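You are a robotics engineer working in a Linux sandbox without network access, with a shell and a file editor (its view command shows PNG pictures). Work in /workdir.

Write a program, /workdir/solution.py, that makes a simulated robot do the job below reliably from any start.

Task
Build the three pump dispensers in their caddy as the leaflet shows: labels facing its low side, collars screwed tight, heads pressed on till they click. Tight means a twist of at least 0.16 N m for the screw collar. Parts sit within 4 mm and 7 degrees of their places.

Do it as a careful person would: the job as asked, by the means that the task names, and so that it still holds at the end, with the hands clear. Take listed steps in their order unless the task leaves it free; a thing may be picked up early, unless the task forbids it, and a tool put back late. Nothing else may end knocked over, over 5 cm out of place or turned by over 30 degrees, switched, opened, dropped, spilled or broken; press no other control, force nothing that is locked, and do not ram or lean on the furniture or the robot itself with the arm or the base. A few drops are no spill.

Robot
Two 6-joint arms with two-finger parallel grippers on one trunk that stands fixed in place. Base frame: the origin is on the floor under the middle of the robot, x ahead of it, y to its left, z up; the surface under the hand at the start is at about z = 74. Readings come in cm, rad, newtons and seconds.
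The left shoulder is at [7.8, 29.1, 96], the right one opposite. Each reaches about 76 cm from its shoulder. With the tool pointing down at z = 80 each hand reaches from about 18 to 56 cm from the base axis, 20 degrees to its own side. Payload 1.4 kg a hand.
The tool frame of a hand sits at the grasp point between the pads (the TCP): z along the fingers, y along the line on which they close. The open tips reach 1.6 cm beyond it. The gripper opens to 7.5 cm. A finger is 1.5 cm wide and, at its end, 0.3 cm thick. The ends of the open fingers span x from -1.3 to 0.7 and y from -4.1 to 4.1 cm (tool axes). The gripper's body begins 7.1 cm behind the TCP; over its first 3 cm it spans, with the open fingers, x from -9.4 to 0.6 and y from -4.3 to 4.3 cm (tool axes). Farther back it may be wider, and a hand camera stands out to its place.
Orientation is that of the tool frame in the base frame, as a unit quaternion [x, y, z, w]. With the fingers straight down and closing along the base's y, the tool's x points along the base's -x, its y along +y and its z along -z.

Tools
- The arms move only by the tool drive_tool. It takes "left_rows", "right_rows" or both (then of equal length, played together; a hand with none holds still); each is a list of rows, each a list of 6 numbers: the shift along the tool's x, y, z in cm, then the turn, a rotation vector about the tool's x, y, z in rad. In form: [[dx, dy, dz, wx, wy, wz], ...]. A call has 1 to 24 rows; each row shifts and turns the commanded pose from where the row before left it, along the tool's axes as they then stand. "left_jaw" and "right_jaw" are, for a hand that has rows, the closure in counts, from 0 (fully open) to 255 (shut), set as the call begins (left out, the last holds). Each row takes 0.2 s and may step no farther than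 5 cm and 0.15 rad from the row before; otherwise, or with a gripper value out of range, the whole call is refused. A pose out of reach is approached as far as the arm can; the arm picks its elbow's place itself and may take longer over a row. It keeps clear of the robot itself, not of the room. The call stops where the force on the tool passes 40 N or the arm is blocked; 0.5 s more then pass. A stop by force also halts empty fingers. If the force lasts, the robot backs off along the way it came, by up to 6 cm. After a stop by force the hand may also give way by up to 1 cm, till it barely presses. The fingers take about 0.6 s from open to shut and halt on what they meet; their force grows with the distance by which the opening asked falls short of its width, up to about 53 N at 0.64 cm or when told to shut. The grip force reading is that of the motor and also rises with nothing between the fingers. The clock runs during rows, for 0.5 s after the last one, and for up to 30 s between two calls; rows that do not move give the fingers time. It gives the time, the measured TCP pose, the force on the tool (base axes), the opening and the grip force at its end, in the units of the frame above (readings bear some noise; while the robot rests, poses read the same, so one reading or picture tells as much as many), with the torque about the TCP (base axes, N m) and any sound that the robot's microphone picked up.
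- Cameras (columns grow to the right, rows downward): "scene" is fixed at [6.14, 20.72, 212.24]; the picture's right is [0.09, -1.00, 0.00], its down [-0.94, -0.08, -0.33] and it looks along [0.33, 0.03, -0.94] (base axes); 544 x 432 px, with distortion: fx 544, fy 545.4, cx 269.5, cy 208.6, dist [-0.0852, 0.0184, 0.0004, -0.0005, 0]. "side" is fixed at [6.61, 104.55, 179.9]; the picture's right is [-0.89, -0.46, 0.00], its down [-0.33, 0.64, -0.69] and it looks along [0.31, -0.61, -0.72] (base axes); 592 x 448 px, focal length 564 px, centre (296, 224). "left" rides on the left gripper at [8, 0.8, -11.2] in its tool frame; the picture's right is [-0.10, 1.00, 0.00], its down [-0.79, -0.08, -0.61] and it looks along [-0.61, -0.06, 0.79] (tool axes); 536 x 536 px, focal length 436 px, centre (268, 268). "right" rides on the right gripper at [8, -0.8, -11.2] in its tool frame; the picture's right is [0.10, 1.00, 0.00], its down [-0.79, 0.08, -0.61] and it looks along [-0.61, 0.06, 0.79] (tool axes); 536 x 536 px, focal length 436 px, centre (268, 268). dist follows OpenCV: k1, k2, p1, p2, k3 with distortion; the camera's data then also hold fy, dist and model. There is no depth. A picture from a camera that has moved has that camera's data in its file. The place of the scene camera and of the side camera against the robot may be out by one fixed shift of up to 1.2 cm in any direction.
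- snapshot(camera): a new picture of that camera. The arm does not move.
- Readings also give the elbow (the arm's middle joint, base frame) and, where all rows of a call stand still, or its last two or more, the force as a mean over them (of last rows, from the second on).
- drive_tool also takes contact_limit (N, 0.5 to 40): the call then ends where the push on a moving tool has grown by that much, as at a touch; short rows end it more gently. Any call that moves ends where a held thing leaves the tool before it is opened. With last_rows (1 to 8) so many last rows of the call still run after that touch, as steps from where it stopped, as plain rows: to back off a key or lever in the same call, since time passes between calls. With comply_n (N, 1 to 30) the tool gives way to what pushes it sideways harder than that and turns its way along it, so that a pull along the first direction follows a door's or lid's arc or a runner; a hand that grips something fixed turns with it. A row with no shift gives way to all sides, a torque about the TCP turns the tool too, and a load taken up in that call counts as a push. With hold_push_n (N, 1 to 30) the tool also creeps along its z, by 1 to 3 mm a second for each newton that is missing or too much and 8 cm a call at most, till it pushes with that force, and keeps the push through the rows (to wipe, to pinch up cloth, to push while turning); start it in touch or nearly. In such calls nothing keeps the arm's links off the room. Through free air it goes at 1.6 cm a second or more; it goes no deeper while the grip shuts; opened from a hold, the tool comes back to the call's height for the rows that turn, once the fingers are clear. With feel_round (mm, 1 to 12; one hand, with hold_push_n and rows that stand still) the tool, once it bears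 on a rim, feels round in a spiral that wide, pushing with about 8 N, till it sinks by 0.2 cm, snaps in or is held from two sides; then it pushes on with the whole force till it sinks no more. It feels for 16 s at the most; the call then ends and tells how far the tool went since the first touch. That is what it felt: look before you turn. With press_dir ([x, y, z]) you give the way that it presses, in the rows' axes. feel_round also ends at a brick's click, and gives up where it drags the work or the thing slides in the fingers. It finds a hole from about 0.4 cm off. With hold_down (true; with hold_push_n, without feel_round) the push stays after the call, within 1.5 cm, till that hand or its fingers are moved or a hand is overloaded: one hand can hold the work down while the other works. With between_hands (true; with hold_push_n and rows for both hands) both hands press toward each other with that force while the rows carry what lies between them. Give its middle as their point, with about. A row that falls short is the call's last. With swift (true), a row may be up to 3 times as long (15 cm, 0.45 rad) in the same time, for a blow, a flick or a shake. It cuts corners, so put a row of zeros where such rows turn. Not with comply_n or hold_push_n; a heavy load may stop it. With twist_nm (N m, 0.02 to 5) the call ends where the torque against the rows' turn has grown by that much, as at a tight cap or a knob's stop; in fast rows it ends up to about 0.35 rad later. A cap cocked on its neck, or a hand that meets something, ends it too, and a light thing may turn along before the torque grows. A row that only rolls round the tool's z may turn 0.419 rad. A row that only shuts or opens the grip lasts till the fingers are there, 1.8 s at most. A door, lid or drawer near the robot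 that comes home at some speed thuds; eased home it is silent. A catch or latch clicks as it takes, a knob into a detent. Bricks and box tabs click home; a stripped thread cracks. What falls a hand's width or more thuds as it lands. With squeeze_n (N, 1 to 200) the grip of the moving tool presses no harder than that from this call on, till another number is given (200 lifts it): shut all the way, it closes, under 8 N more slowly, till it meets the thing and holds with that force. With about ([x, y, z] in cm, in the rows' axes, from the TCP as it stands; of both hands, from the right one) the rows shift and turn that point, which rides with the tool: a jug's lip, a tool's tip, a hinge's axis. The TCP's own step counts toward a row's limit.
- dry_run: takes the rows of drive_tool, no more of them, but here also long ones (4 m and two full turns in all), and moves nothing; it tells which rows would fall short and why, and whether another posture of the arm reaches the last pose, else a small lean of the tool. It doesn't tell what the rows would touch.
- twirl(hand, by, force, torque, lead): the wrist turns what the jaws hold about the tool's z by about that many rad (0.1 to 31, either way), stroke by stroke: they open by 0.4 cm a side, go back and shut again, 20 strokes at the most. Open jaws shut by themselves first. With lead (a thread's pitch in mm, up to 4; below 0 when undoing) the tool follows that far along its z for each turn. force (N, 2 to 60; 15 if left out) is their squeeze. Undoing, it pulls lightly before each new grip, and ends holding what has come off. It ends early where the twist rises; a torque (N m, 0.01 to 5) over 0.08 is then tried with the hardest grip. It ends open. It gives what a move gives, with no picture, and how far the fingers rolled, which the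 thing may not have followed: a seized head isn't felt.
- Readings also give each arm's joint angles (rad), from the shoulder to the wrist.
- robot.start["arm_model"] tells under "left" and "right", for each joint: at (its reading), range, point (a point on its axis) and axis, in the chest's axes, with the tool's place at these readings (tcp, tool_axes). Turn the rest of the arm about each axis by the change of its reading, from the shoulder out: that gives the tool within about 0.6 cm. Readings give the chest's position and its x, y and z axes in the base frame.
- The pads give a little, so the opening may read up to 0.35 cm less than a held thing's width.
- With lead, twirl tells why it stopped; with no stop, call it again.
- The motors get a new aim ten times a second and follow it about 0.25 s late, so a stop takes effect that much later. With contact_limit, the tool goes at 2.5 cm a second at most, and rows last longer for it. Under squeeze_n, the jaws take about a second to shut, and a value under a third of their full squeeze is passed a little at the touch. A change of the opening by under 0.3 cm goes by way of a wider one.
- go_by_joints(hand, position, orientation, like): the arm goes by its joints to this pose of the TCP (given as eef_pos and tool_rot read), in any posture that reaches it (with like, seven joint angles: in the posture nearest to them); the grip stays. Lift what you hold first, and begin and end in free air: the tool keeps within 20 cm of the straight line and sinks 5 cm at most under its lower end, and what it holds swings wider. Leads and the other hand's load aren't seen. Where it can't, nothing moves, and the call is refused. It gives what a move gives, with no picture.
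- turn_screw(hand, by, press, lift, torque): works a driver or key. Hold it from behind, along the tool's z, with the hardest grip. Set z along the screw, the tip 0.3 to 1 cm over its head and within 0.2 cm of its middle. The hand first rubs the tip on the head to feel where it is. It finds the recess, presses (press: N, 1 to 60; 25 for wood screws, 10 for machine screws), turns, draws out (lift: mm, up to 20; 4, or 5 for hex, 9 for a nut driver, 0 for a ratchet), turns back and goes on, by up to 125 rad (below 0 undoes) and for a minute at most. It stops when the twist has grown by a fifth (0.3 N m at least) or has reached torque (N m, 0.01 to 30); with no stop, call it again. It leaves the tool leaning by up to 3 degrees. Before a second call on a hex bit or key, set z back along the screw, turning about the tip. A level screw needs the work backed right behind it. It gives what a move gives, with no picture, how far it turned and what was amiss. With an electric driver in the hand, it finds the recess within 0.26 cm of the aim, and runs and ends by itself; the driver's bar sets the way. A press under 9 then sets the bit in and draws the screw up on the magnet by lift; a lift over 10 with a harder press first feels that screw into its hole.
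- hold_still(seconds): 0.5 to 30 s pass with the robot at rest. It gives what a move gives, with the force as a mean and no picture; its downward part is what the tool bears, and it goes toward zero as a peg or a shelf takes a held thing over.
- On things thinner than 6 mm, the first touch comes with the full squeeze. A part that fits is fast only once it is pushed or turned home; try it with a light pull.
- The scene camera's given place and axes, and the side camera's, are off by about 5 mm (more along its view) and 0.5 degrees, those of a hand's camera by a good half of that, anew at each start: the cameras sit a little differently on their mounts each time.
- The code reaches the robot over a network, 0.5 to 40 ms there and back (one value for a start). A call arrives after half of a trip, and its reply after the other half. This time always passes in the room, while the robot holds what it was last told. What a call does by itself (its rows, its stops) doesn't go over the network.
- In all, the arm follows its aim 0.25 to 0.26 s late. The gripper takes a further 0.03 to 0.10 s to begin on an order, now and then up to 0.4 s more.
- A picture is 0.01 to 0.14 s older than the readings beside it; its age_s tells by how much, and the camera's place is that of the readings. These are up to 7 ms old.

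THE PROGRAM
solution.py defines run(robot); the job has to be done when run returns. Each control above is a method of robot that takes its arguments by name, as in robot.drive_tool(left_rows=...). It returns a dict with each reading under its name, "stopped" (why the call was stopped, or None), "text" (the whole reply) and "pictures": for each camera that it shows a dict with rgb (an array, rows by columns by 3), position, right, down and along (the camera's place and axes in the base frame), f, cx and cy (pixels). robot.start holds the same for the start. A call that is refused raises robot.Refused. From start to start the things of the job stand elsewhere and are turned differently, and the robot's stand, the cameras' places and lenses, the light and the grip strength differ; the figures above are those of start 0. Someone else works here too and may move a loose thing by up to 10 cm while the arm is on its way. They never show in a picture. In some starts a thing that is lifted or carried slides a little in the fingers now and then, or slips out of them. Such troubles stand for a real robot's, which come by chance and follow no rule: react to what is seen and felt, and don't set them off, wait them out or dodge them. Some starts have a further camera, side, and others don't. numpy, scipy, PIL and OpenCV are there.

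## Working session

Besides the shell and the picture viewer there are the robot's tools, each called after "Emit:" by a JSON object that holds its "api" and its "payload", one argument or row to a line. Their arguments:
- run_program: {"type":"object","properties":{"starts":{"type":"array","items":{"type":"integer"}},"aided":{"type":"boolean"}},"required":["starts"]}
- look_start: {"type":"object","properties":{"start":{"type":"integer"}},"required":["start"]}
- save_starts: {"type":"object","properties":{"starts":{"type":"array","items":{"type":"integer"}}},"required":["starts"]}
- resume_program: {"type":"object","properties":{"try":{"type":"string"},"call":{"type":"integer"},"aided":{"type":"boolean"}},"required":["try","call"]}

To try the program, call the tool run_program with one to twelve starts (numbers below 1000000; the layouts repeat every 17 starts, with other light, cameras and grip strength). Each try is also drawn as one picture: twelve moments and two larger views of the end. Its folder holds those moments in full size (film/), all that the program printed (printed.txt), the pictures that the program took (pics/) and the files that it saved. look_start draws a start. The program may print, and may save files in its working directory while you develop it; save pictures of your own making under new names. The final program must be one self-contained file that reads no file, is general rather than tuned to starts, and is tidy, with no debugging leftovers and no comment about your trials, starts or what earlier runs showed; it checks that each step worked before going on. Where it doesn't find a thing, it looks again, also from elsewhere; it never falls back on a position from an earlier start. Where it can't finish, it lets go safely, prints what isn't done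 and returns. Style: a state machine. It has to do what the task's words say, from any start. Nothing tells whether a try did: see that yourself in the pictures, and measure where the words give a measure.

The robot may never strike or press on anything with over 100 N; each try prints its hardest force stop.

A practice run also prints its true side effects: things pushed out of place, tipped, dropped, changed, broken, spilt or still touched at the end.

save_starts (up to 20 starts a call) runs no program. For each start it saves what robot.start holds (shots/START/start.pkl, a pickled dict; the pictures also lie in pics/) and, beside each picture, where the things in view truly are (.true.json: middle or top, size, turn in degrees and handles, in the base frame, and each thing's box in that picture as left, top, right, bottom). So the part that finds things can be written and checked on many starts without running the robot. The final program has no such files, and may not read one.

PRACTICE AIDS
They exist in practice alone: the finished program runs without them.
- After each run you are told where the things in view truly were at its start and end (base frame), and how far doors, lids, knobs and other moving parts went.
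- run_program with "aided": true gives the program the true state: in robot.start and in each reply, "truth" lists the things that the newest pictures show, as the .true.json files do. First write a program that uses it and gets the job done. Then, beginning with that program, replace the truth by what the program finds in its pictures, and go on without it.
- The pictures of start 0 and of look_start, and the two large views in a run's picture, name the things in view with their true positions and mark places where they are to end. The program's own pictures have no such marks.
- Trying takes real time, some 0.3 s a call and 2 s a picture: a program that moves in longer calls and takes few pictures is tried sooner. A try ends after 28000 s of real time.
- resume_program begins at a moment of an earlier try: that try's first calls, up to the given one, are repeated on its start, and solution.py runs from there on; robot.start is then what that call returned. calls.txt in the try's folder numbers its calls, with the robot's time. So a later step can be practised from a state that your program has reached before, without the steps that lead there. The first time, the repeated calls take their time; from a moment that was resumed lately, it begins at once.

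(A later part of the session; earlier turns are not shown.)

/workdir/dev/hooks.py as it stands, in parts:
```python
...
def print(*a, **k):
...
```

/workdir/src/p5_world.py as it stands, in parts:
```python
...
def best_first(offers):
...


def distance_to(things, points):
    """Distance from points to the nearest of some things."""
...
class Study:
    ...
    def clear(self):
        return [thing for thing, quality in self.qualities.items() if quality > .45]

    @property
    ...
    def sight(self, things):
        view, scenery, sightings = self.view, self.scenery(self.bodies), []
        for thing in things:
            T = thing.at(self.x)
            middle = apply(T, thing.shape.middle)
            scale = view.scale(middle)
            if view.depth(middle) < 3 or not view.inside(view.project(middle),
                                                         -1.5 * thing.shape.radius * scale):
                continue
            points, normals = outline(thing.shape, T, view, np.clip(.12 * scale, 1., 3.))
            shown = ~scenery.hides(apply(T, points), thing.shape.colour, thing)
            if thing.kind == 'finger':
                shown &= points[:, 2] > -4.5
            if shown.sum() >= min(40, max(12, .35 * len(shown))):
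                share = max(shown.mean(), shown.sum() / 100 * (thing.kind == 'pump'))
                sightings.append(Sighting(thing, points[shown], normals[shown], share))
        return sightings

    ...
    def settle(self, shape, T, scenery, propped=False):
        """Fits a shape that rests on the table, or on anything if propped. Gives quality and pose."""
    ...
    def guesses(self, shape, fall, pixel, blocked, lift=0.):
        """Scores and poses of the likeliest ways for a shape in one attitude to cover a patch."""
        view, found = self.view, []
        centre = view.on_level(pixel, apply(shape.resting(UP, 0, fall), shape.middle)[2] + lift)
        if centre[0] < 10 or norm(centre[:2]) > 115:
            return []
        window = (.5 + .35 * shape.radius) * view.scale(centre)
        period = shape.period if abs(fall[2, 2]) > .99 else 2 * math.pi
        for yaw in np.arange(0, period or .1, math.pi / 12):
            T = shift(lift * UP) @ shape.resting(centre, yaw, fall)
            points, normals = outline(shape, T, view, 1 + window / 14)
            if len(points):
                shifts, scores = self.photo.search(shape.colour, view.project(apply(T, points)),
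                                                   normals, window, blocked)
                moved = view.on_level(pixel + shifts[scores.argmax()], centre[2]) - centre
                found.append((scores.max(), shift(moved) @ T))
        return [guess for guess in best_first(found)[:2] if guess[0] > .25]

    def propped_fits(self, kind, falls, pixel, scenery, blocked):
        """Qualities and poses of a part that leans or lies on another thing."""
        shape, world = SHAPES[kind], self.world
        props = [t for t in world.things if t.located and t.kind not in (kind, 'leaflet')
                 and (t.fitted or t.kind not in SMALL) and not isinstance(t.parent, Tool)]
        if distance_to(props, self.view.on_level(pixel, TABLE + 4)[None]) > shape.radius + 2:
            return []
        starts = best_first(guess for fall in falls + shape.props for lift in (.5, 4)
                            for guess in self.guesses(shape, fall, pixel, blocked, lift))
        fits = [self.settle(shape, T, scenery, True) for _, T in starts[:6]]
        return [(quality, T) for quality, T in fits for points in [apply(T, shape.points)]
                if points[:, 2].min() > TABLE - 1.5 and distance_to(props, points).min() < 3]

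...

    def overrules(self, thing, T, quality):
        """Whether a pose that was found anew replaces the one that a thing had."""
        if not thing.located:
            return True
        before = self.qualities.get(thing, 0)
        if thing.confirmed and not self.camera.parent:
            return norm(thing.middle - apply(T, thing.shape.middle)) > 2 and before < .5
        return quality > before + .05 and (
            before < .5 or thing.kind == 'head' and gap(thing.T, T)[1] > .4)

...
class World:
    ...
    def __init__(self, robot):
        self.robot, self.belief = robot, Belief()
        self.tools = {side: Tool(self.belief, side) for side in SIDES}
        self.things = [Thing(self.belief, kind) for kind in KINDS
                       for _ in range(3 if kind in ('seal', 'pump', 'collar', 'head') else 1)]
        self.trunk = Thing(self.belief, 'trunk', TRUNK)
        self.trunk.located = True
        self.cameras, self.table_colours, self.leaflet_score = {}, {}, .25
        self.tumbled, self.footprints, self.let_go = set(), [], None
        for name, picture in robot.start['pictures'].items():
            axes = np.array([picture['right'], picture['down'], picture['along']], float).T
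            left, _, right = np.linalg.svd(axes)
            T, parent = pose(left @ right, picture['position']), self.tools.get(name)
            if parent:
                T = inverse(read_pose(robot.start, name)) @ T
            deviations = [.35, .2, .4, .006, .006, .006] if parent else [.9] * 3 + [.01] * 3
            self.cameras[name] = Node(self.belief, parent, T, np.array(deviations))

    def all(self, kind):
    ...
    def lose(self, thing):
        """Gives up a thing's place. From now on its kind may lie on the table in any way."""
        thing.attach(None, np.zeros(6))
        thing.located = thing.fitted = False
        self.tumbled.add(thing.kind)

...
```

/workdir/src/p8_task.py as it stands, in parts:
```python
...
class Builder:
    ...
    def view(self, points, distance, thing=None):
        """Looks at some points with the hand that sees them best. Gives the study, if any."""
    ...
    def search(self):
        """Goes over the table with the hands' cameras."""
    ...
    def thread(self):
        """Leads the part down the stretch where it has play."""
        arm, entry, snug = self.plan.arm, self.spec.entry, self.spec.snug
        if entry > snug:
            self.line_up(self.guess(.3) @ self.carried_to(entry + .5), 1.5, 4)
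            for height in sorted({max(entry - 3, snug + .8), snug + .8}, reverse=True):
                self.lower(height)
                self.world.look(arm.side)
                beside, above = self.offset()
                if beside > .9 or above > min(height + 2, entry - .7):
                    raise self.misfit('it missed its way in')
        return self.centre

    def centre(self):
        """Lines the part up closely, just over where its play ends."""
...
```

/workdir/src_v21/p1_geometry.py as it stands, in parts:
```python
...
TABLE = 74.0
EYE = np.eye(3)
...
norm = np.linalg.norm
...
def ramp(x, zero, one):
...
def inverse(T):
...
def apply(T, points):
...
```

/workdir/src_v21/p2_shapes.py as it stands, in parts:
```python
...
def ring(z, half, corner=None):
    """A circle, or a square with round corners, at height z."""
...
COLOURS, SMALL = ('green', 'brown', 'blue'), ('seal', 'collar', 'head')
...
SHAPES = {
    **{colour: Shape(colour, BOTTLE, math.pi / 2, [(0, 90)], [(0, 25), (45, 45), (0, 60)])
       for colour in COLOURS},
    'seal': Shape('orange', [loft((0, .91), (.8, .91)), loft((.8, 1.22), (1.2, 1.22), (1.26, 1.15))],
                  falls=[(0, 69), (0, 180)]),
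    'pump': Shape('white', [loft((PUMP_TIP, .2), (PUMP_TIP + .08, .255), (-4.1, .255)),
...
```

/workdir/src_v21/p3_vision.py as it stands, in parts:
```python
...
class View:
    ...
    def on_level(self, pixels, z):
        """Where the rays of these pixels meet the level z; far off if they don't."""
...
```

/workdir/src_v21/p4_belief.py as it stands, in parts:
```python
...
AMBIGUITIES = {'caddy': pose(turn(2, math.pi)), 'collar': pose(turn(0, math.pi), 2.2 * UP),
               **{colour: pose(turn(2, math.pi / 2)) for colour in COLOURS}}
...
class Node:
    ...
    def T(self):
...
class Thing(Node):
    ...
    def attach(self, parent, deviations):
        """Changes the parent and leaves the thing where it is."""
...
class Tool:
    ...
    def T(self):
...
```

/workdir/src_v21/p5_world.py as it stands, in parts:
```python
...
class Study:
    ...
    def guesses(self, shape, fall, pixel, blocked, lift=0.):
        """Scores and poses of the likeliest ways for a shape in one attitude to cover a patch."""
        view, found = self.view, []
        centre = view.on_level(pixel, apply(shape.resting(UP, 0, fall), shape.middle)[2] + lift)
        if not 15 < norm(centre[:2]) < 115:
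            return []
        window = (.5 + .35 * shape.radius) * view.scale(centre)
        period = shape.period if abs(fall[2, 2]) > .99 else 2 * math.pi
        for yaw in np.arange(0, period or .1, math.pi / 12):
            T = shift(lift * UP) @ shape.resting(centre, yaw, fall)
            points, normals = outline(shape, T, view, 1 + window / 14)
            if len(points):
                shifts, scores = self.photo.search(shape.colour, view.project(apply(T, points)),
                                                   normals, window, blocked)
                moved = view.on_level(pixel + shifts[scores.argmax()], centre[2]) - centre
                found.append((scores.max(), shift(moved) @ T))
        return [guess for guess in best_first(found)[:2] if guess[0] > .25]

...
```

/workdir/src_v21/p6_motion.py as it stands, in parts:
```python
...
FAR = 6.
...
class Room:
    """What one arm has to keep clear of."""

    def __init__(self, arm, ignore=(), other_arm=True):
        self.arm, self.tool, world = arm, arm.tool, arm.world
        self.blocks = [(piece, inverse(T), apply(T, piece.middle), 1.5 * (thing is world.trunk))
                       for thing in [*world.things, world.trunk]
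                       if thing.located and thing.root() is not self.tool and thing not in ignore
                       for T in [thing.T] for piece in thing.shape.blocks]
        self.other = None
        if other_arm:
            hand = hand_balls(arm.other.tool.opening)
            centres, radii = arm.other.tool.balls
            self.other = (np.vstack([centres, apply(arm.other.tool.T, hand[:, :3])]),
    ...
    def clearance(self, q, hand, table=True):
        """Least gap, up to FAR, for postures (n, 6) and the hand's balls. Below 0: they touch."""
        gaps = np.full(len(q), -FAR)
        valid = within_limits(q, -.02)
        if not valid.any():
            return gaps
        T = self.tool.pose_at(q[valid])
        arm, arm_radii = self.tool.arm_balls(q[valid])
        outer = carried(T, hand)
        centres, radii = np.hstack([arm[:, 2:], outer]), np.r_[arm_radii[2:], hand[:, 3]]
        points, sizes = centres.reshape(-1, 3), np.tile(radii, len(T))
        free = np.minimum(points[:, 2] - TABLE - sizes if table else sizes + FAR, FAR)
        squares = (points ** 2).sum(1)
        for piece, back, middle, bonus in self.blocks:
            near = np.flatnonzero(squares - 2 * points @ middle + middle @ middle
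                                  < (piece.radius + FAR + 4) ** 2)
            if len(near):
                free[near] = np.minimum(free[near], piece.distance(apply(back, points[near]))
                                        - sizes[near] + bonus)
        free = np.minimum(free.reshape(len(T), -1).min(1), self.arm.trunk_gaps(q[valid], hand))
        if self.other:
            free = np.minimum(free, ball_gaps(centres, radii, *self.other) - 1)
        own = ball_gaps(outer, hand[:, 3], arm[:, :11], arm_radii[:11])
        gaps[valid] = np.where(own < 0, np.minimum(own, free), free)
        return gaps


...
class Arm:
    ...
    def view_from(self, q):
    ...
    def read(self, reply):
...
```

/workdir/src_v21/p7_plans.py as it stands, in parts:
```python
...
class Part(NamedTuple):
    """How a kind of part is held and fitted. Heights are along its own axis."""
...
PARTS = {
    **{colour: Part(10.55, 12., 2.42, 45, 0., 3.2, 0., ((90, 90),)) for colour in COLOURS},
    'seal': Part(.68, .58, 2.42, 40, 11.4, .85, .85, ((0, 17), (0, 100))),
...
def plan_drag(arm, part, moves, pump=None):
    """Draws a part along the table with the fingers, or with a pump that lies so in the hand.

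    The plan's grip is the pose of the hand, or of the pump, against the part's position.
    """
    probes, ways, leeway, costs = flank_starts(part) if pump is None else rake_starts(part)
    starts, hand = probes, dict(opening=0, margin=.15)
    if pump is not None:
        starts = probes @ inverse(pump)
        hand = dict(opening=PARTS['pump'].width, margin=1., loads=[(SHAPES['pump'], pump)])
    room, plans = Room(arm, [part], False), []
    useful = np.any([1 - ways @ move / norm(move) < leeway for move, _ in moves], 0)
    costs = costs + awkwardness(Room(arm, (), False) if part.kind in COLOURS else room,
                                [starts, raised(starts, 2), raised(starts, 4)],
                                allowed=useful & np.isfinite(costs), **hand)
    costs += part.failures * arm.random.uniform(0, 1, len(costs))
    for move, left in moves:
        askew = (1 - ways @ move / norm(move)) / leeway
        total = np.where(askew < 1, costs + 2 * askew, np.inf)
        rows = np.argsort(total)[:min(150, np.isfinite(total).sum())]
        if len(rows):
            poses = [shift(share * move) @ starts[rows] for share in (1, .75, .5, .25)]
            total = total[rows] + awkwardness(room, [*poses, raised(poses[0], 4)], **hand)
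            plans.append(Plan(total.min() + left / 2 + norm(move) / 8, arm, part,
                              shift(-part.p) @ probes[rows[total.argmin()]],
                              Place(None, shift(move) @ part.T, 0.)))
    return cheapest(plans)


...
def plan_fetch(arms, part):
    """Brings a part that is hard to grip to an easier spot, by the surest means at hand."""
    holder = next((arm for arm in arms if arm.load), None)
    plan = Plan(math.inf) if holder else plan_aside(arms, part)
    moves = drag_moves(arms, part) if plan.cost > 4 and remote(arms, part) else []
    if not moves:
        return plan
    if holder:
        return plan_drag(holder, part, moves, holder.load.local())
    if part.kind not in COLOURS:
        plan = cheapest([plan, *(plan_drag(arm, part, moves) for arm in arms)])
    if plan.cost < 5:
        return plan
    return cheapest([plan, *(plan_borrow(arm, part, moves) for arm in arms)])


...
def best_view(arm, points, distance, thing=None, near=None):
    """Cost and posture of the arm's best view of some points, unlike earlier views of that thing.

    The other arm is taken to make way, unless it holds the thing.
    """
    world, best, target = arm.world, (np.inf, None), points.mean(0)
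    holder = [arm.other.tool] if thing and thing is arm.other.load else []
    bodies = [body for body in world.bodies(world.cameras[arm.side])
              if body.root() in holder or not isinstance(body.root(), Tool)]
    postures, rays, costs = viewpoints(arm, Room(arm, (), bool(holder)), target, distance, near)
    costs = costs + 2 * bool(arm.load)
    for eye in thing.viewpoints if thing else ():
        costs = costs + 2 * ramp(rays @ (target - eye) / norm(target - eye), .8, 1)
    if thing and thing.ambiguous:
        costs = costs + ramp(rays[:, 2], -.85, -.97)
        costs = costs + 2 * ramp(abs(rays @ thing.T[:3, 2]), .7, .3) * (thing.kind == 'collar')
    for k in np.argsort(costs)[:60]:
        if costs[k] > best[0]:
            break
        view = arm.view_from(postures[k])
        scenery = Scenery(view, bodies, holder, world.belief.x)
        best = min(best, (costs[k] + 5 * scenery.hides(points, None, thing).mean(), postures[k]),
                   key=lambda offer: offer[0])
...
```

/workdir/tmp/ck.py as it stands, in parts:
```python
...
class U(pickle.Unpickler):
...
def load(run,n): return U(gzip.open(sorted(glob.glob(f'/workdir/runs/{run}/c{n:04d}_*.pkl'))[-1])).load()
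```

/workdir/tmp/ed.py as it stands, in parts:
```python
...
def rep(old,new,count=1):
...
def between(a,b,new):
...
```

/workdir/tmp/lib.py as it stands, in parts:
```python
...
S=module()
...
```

```bash
cd /workdir; grep -n "table=\|clearance(\|Room(" src/*.py | cut -c1-150; cat tmp/ck.py tmp/t_fetch.py; cat tmp/lib.py
```

```text
src/p6_motion.py:72:    def clearance(self, q, hand, table=True):
src/p6_motion.py:104:        self.room, self.hand, self.loaded = Room(arm), arm.balls(), bool(arm.load)
src/p6_motion.py:107:        self.gaps = self.room.clearance(self.ends, self.hand)
src/p6_motion.py:117:        allowed = self.room.clearance(q, self.hand) >= needed
src/p7_plans.py:90:        gaps = room.clearance(q, hand)
src/p7_plans.py:103:    cost = awkwardness(Room(arm, ignore, False), [T, withdrawn(T), raised(T, lift)],
src/p7_plans.py:328:    room, plans = Room(arm, [part], False), []
src/p7_plans.py:330:    costs = costs + awkwardness(Room(arm, (), False) if part.kind in COLOURS else room,
src/p7_plans.py:392:    costs = awkwardness(Room(arm, [collar], False), [T, raised(T, -.6)], PARTS['collar'].width + NARROW,
src/p7_plans.py:394:    leaves = np.isfinite(awkwardness(Room(arm, [collar], False), [withdrawn(T)],
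src/p7_plans.py:420:    free = room.clearance(q, arm.balls()) > min(3 + 2 * tool.doubt(), FAR - .1)
src/p7_plans.py:434:    postures, rays, costs = viewpoints(arm, Room(arm, (), bool(holder)), target, distance, near)
src/p8_task.py:78:        if Room(arm).clearance(q[None], arm.balls())[0] < FAR - .1:
src/p8_task.py:405:            free = np.isfinite(awkwardness(Room(arm, [part], False), [poses], arm.tool.opening))
from lib import *
import gzip
class Called(Exception): pass
class Proxy:
    class Refused(Exception): pass
    def __getattr__(s,name):
        if name.startswith('__'): raise AttributeError(name)
        def call(**k): raise Called(name)
        return call
class U(pickle.Unpickler):
    def find_class(s,m,n): return Proxy if n=='Proxy' else getattr(S,n) if hasattr(S,n) and not m.startswith(('numpy','builtins','scipy')) else super().find_class(m,n)
def load(run,n): return U(gzip.open(sorted(glob.glob(f'/workdir/runs/{run}/c{n:04d}_*.pkl'))[-1])).load()
from t_plan import *
def desc(p):
    if not p.arm: return 'none'
    k='borrow' if p.part.kind=='pump' else 'drag' if p.place.entry==0 else 'aside'
    s='%s %s %.1f'%(k,p.arm.side[0],p.cost)
    if k=='borrow': s+=' tilt %.0f'%tilt(p.grip)
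    else: s+=' to %s'%p.place.T[:2,3]
    return s
if __name__=='__main__':
  for s in map(int,sys.argv[1:]):
    b=world_from_truth(s);w=b.world
    for t in w.things:
        if t.located and t.kind in('seal','collar','head'):
            tr=S.trouble(b.arms,t)
            if tr>2:
                t0=time.time();A=S.plan_aside(b.arms,t);o=['%d %s %s trouble %.1f'%(s,t.kind,t.p[:2],tr),desc(A)]
                if A.cost>3:
                    mv=S.drag_moves(b.arms,t);o.append('moves %d %.0fs'%(len(mv),time.time()-t0))
                    if mv:
                        o+=[desc(S.plan_drag(a,t,mv)) for a in b.arms];o.append('%.0fs'%(time.time()-t0))
                        for a in b.arms:
                            p=S.plan_borrow(a,t,mv);o.append(desc(p))
                            if p.arm:
                                d=S.plan_drag(a,t,mv,S.inverse(p.grip));o.append('(%s lean %.0f q %s)'%(desc(d),math.degrees(S.lean_of(d.grip)),a.tool.joints_for(S.shift(t.p)@d.grip@p.grip)))
                print(*o,'%.0fs'%(time.time()-t0),sep=' | ',flush=True)
import sys,glob,types,pickle,json,cv2,numpy as np,math,time
sys.path[:0]=['/workdir/tmp']
np.set_printoptions(precision=2,suppress=True,linewidth=200)
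def module():
    src=''.join(open(f).read() for f in sorted(glob.glob('/workdir/src/p*.py')))
    open('/workdir/tmp/sol_mod.py','w').write(src)
    import sol_mod;return sol_mod
S=module()
KIND={'neck seal':'seal','screw collar':'collar','pump head':'head','caddy':'caddy','pump':'pump',**{c+' bottle':c for c in('green','brown','blue')}}
def true_poses(T):
    out=[]
    for t in T:
        if t['name'] not in KIND: continue
        k=KIND[t['name']];yaw=math.radians(t['yaw']);sh=S.SHAPES[k];p=np.array(t['centre'],float)-S.turn(2,yaw)@(0,-1.55 if k=='head' else 0,0)
        p[2]-={'seal':.64,'pump':-3.6,'caddy':3.1,'collar':1.1,'head':1.1}.get(k,6.1);out.append((k,p,yaw))
    return out
def compare(world,T):
    o=[];TP=true_poses(T)
    for t in world.things:
        if t.kind in('rack','leaflet'):
            o.append('%s %s'%(t.kind,'%.0f,%.0f,%.0f'%(*t.p[:2],math.degrees(S.yaw_of(t.T))) if t.located else '--'));continue
        if not t.located:o.append(t.kind+' --');continue
        k,p,yaw=min([a for a in TP if a[0]==t.kind],key=lambda a:np.linalg.norm(a[1]-t.p))
        o.append('%s%s %.1f%s'%(t.kind[:4],'?'*int(t.doubted),np.linalg.norm(p-t.p),'/%.0f'%math.degrees(S.wrap(S.yaw_of(t.T)-yaw,t.shape.period)) if t.shape.period else ''))
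    return ' | '.join(o)
def overlay(world,name,pic,k=1.5):
    st=S.Study(world,name,pic);im=cv2.resize(pic['rgb'][:,:,::-1].copy(),None,fx=k,fy=k,interpolation=cv2.INTER_CUBIC);v=st.view
    tool=st.camera.parent
    for s in st.sight([t for t in world.things if t.located]+(list(tool.fingers.values()) if tool else [])):
        u=v.project(S.apply(s.thing.T,s.points));e,c=st.photo.edges(s.thing.shape.colour,u,s.normals,2.5)
        for a,ee,cc in zip(u,e,c): cv2.circle(im,tuple(np.round((a+.5)*k-.5).astype(int).tolist()),1,(0,255,0) if cc>.3 and abs(ee)<1.2 else (0,0,255),-1 if k>1.6 else 0)
    return im
```

```bash
cd /workdir/tmp; export OMP_NUM_THREADS=1 OPENBLAS_NUM_THREADS=1; python - <<'E'
from ed import *
# table margin apart from the margin to things
rep("""    \"\"\"What one arm has to keep clear of.\"\"\"

    def __init__(self, arm, ignore=(), other_arm=True):
        self.arm, self.tool, world = arm, arm.tool, arm.world
""","""    \"\"\"What one arm has to keep clear of. A lower floor lets it come closer to the table.\"\"\"

    def __init__(self, arm, ignore=(), other_arm=True, floor=TABLE):
        self.arm, self.tool, self.floor, world = arm, arm.tool, floor, arm.world
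""")
rep("def clearance(self, q, hand, table=True):","def clearance(self, q, hand):")
rep("free = np.minimum(points[:, 2] - TABLE - sizes if table else sizes + FAR, FAR)","free = np.minimum(points[:, 2] - self.floor - sizes, FAR)")
rep("starts, hand = probes, dict(opening=0, margin=.15)","starts, floor, hand = probes, TABLE - .65, dict(opening=0)")
rep("        starts = probes @ inverse(pump)\n","        starts, floor = probes @ inverse(pump), TABLE\n")
rep("room, plans = Room(arm, [part], False), []","room, plans = Room(arm, [part], False, floor), []")
rep("{colour: Part(10.55, 12., 2.42, 45, 0., 3.2,","{colour: Part(10.55, 12., 2.42, 45, 0., 5.,")
rep("above > min(height + 2, entry - .7)","above > height + 1.5")
rep("if centre[0] < 10 or norm(centre[:2]) > 115:","if not 15 < norm(centre[:2]) < 115:")
# a seal shows only half of itself in its place
rep("""                share = max(shown.mean(), shown.sum() / 100 * (thing.kind == 'pump'))
""","""                share = shown.mean() * (1.5 if thing.kind == 'seal' and thing.fitted else 1)
                share = max(share, shown.sum() / 100 * (thing.kind == 'pump'))
""")
# phantoms
between("    def propped_fits(","    def overrules(",'''    def propped_fits(self, shape, falls, pixel, scenery, blocked, props):
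        """Qualities and poses of a part that leans or lies on one of the props."""
        if distance_to(props, self.view.on_level(pixel, TABLE + 4)[None]) > shape.radius + 2:
            return []
        starts = best_first(guess for fall in falls + shape.props for lift in (.5, 4)
                            for guess in self.guesses(shape, fall, pixel, blocked, lift))
        fits = [self.settle(shape, T, scenery, True) for _, T in starts[:6]]
        return [(quality, T) for quality, T in fits for points in [apply(T, shape.points)]
                if points[:, 2].min() > TABLE - 1.5 and distance_to(props, points).min() < 3]

    def fits(self, kind, pixel, scenery, blocked):
        """Qualities and poses of the ways in which a thing may explain a patch of its colour."""
        world, shape = self.world, SHAPES[kind]
        tumbled = kind in world.tumbled and bool(shape.falls)
        props = [t for t in world.things if t.located and t.kind not in (kind, 'leaflet')
                 and (t.fitted or t.kind not in SMALL) and not isinstance(t.parent, Tool)]
        falls = [EYE] * (kind != 'pump') + shape.falls * tumbled
        starts = [T for fall in falls for _, T in self.guesses(shape, fall, pixel, blocked)]
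        starts += [T @ AMBIGUITIES[kind] for T in starts[:1] if kind == 'caddy']
        solids = [t for t in props if kind in SMALL and not t.doubted]
        fits = [(quality, T) for quality, T in (self.settle(shape, T, scenery) for T in starts)
                if distance_to(solids, apply(T, shape.points)).min() > -.8]
        if tumbled and self.camera.parent and all(quality < .75 for quality, _ in fits):
            fits += self.propped_fits(shape, falls, pixel, scenery, blocked, props)
        return [(quality, T) for quality, T in fits if self.camera.parent or not any(
            kind == seen and norm(T[:3, 3] - spot) < 2.5 for seen, spot in world.mirages)]

''')
rep("self.tumbled, self.footprints, self.let_go = set(), [], None","self.tumbled, self.footprints, self.mirages, self.let_go = set(), [], [], None")
rep("""        thing.attach(None, np.zeros(6))
        thing.located = thing.fitted = False
""","""        self.mirages += [(thing.kind, thing.p)] * (not thing.confirmed)
        thing.attach(None, np.zeros(6))
        thing.located = thing.fitted = False
""")
rep("""        return [thing for thing, quality in self.qualities.items() if quality > .45]
""","""        \"\"\"The things that show. A sliver of a small part isn't enough to believe in it.\"\"\"
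        return [thing for thing, quality in self.qualities.items() if quality > .45 and (
            thing.confirmed or thing.kind not in SMALL or quality * self.shares.get(thing, 1) > .5)]
""")
rep("""    if thing and thing.ambiguous:
        costs = costs + ramp(rays[:, 2], -.85, -.97)""","""    if holder:
        costs = costs + 5 * ramp(abs(rays @ holder[0].T[:3, 1]), .7, .1)
    if thing and thing.ambiguous:
        costs = costs + ramp(rays[:, 2], -.85, -.97)""")
rep("""    The other arm is taken to make way, unless it holds the thing.
""","""    The other arm is taken to make way, unless it holds the thing: that is best seen across the
    fingers, to show how it has swung between them.
""")
E
cat > t_insp.py <<'E'
from ck import *
import os
for run in sys.argv[1:]:
    o=[]
    for f in sorted(glob.glob(f'/workdir/runs/{run}/c*_thread.pkl')):
        b=U(gzip.open(f)).load()
        if b.plan.part.kind!='pump': continue
        b.world.mirages=[]
        _,arm,part,_,pl=b.plan
        part.viewpoints=[b.world.cameras[arm.side].p]
        c,q=S.best_view(arm.other,S.apply(part.T,S.ring(part.shape.bottom,1.2)[::5]),22,part)
        if q is None: o.append('none');continue
        v=arm.other.view_from(q);ray=S.apply(part.T,(0,0,-11))-v.p;d=np.linalg.norm(ray)
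        sw=np.cross(arm.tool.T[:3,1],part.T[:3,2])
        o.append('%s%s y%.2f sw%.2f d%.0f'%(pl.anchor.kind[0],arm.side[0],abs(ray@arm.tool.T[:3,1])/d,np.linalg.norm(np.cross(sw,ray/d)),d))
    print(run,*o[:6],sep=' | ',flush=True)
E
python t_insp.py $(cd ../runs; ls -d 024_*)
```

```text
024_start18 | gl y0.66 sw0.80 d35 | bl y0.73 sw0.85 d35 | br y0.80 sw0.92 d27
024_start20 | gr y0.72 sw0.96 d35 | bl y0.75 sw0.87 d35 | bl y0.84 sw0.94 d27
024_start24 | gl y0.84 sw0.94 d35 | bl y0.90 sw1.00 d35 | bl y0.75 sw0.87 d27
024_start25 | gl y0.49 sw0.55 d46 | bl y0.20 sw0.33 d46 | bl y0.22 sw0.33 d46 | bl y0.80 sw0.84 d46 | bl y0.78 sw0.83 d46 | bl y0.78 sw0.82 d46
024_start30
024_start40 | rl y0.69 sw0.82 d46 | gl y0.95 sw0.98 d27 | bl y0.54 sw0.60 d35 | bl y0.90 sw0.93 d46
024_start44
024_start45 | gl y0.74 sw0.87 d35 | bl y0.75 sw0.97 d35 | br y0.78 sw0.99 d35
024_start48 | rr y0.75 sw0.96 d46 | gl y0.70 sw0.75 d35 | bl y0.74 sw0.86 d27 | br y0.76 sw0.96 d35
024_start50 | rr y0.77 sw0.98 d35 | gl y0.71 sw0.83 d35 | bl y0.74 sw0.86 d27 | bl y0.76 sw0.88 d46 | bl y0.67 sw0.71 d35
024_start51 | rr y0.78 sw0.98 d35 | gl y0.95 sw0.98 d35 | bl y0.41 sw0.48 d46 | bl y0.88 sw0.99 d35
024_start53 | gl y0.72 sw0.84 d27 | br y0.73 sw0.95 d35 | br y0.74 sw0.96 d35
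```

```bash
cd /workdir/tmp; export OMP_NUM_THREADS=1 OPENBLAS_NUM_THREADS=1; timeout 500 python t_fetch.py 2 10 15 | cut -c1-250
```

```text
2 collar [59.4  1.4] trouble inf | none | moves 17 1s | drag l 3.1 to [61.1  11.25] | drag r 9.1 to [59.28  5.4 ] | 2s | borrow l 4.4 tilt 60 | (drag l 2.7 to [61.1  11.25] lean 3 q [ 0.37  0.85  1.37 -0.    0.87 -0.47]) | borrow r 3.8 tilt 30 | (dra
10 head [19.42 32.33] trouble inf | none | moves 24 2s | drag l 3.9 to [22.7  26.15] | none | 4s | borrow l 3.0 tilt 40 | (drag l 2.1 to [22.7  26.15] lean 14 q [-0.45 -0.28  2.49  1.11  1.11 -1.69]) | borrow r 3.1 tilt 40 | (drag r 2.2 to [22.7  26.
15 head [57.28 14.  ] trouble inf | none | moves 6 1s | drag l 5.5 to [60.07 16.87] | none | 2s | borrow l 3.9 tilt 30 | (drag l 3.2 to [60.58 16.25] lean 3 q [0.37 0.75 1.23 0.74 1.85 0.65]) | borrow r 6.2 tilt 40 | (drag r 5.3 to [59.29 -8.92] lean
```

```bash
cd /workdir; python - <<'E'
import re,glob,numpy as np
from collections import defaultdict
D=defaultdict(list)
for f in sorted(glob.glob('runs/02[134]_*/log.txt')):
    L=open(f).read().split('\n');kind=None;k=0
    for i,l in enumerate(L):
        m=re.search(r'== (\w+) (\w+)',l)
        if m: kind=m.group(2) if m.group(1)=='thread' else None;k=0
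        m=re.search(r'st  F .* off (\S+) (\S+)',l)
        if m and kind:
            t=[x for x in L[i:i+9] if 'true' in x and 'END' not in x and 'POISE' not in x]
            tl=[int(re.search(r'tilt (\d+)',x).group(1)) for x in t[:2]] if t else None
            D[('bottle' if kind in('green','brown','blue') else kind,k)].append((float(m.group(1)),float(m.group(2)),f[5:16],l[1:5],tl));k+=1
for k,v in D.items():
    a=np.array([x[:2] for x in v]);print(k,len(v),'beside',np.percentile(a[:,0],[50,90,97]).round(2),'above',np.percentile(a[:,1],[3,50,97]).round(2))
    print('   ',[x for x in v if x[0]>.42 or x[1]>np.median(a[:,1])+.6][:14])
E
```

```text
('bottle', 0) 94 beside [0.14 0.26 0.39] above [0.5  0.86 8.2 ]
    [(0.17, 8.22, '021_start14', '134 ', [0, 0]), (0.37, 8.0, '021_start23', '178 ', [0, 0]), (0.14, 7.74, '021_start34', '87 5', [2, 2]), (0.17, 8.2, '021_start6/', '133 ', [1, 0]), (1.01, 2.44, '023_start4/', '187 ', [2, 0]), (0.38, 8.33, '023_start5/', '193 ', [0, 0]), (0.07, 8.18, '024_start40', '210 ', [0, 0]), (0.43, 0.28, '024_start40', '321 ', [0, 0]), (2.29, 2.6, '024_start44', '111 ', [12, 0]), (0.18, 8.56, '024_start48', '222 ', [1, 0]), (0.19, 8.17, '024_start50', '119 ', [0, 1]), (0.15, 7.98, '024_start51', '132 ', [1, 1])]
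('pump', 0) 81 beside [0.2  0.38 0.5 ] above [7.93 8.26 8.7 ]
    [(0.44, 8.64, '021_start49', '337 ', [0, 0]), (0.54, 8.61, '023_start1/', '419 ', [6, 2]), (0.62, 8.53, '024_start25', '262 ', [7, 0]), (0.12, 9.28, '024_start25', '283 ', [5, 5]), (3.38, 11.04, '024_start50', '431 ', [6, 9])]
('pump', 1) 80 beside [0.23 0.41 0.97] above [3.79 4.08 4.9 ]
    [(0.34, 4.79, '021_start22', '288 ', [1, 0]), (0.54, 4.26, '021_start36', '378 ', [1, 0]), (0.53, 4.37, '021_start49', '339 ', [1, 0]), (0.51, 4.77, '021_start49', '381 ', [1, 0]), (1.59, 5.11, '023_start1/', '421 ', [8, 9]), (0.45, 4.44, '024_start18', '345 ', [1, 0]), (1.23, 5.15, '024_start25', '264 ', [7, 9]), (1.51, 4.96, '024_start25', '285 ', [7, 9]), (0.48, 4.09, '024_start50', '390 ', [1, 0]), (0.34, 4.81, '024_start53', '324 ', [1, 0])]
('collar', 0) 82 beside [0.15 0.3  0.42] above [1.88 2.25 3.16]
    [(0.25, 2.94, '021_start26', '664 ', [0, 0]), (0.2, 3.17, '021_start36', '462 ', [179, 0]), (0.34, 2.95, '021_start36', '493 ', [179, 0]), (0.29, 3.12, '021_start36', '571 ', [179, 0]), (0.42, 3.17, '021_start36', '870 ', [179, 0]), (0.46, 3.14, '021_start36', '898 ', [178, 2]), (1.02, 3.2, '021_start36', '927 ', [178, 4])]
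('bottle', 1) 9 beside [0.19 0.28 0.29] above [3.87 4.06 4.38]
    []
```

```bash
cd /workdir && wc -l src/*.py && cat mk.sh && ls runs | tail -15
```

```text
   196 src/p1_geometry.py
   140 src/p2_shapes.py
   198 src/p3_vision.py
   249 src/p4_belief.py
   622 src/p5_world.py
   367 src/p6_motion.py
   453 src/p7_plans.py
   737 src/p8_task.py
  2962 total
#!/bin/bash
# usage: mk.sh [extra files]  -> development build
cd /workdir; cat src/p*.py dev/hooks.py "$@" > solution.py; python -m py_compile solution.py && rm -rf __pycache__
023_start5
023_start7
023_start8
024_start18
024_start20
024_start24
024_start25
024_start30
024_start40
024_start44
024_start45
024_start48
024_start50
024_start51
024_start53
```

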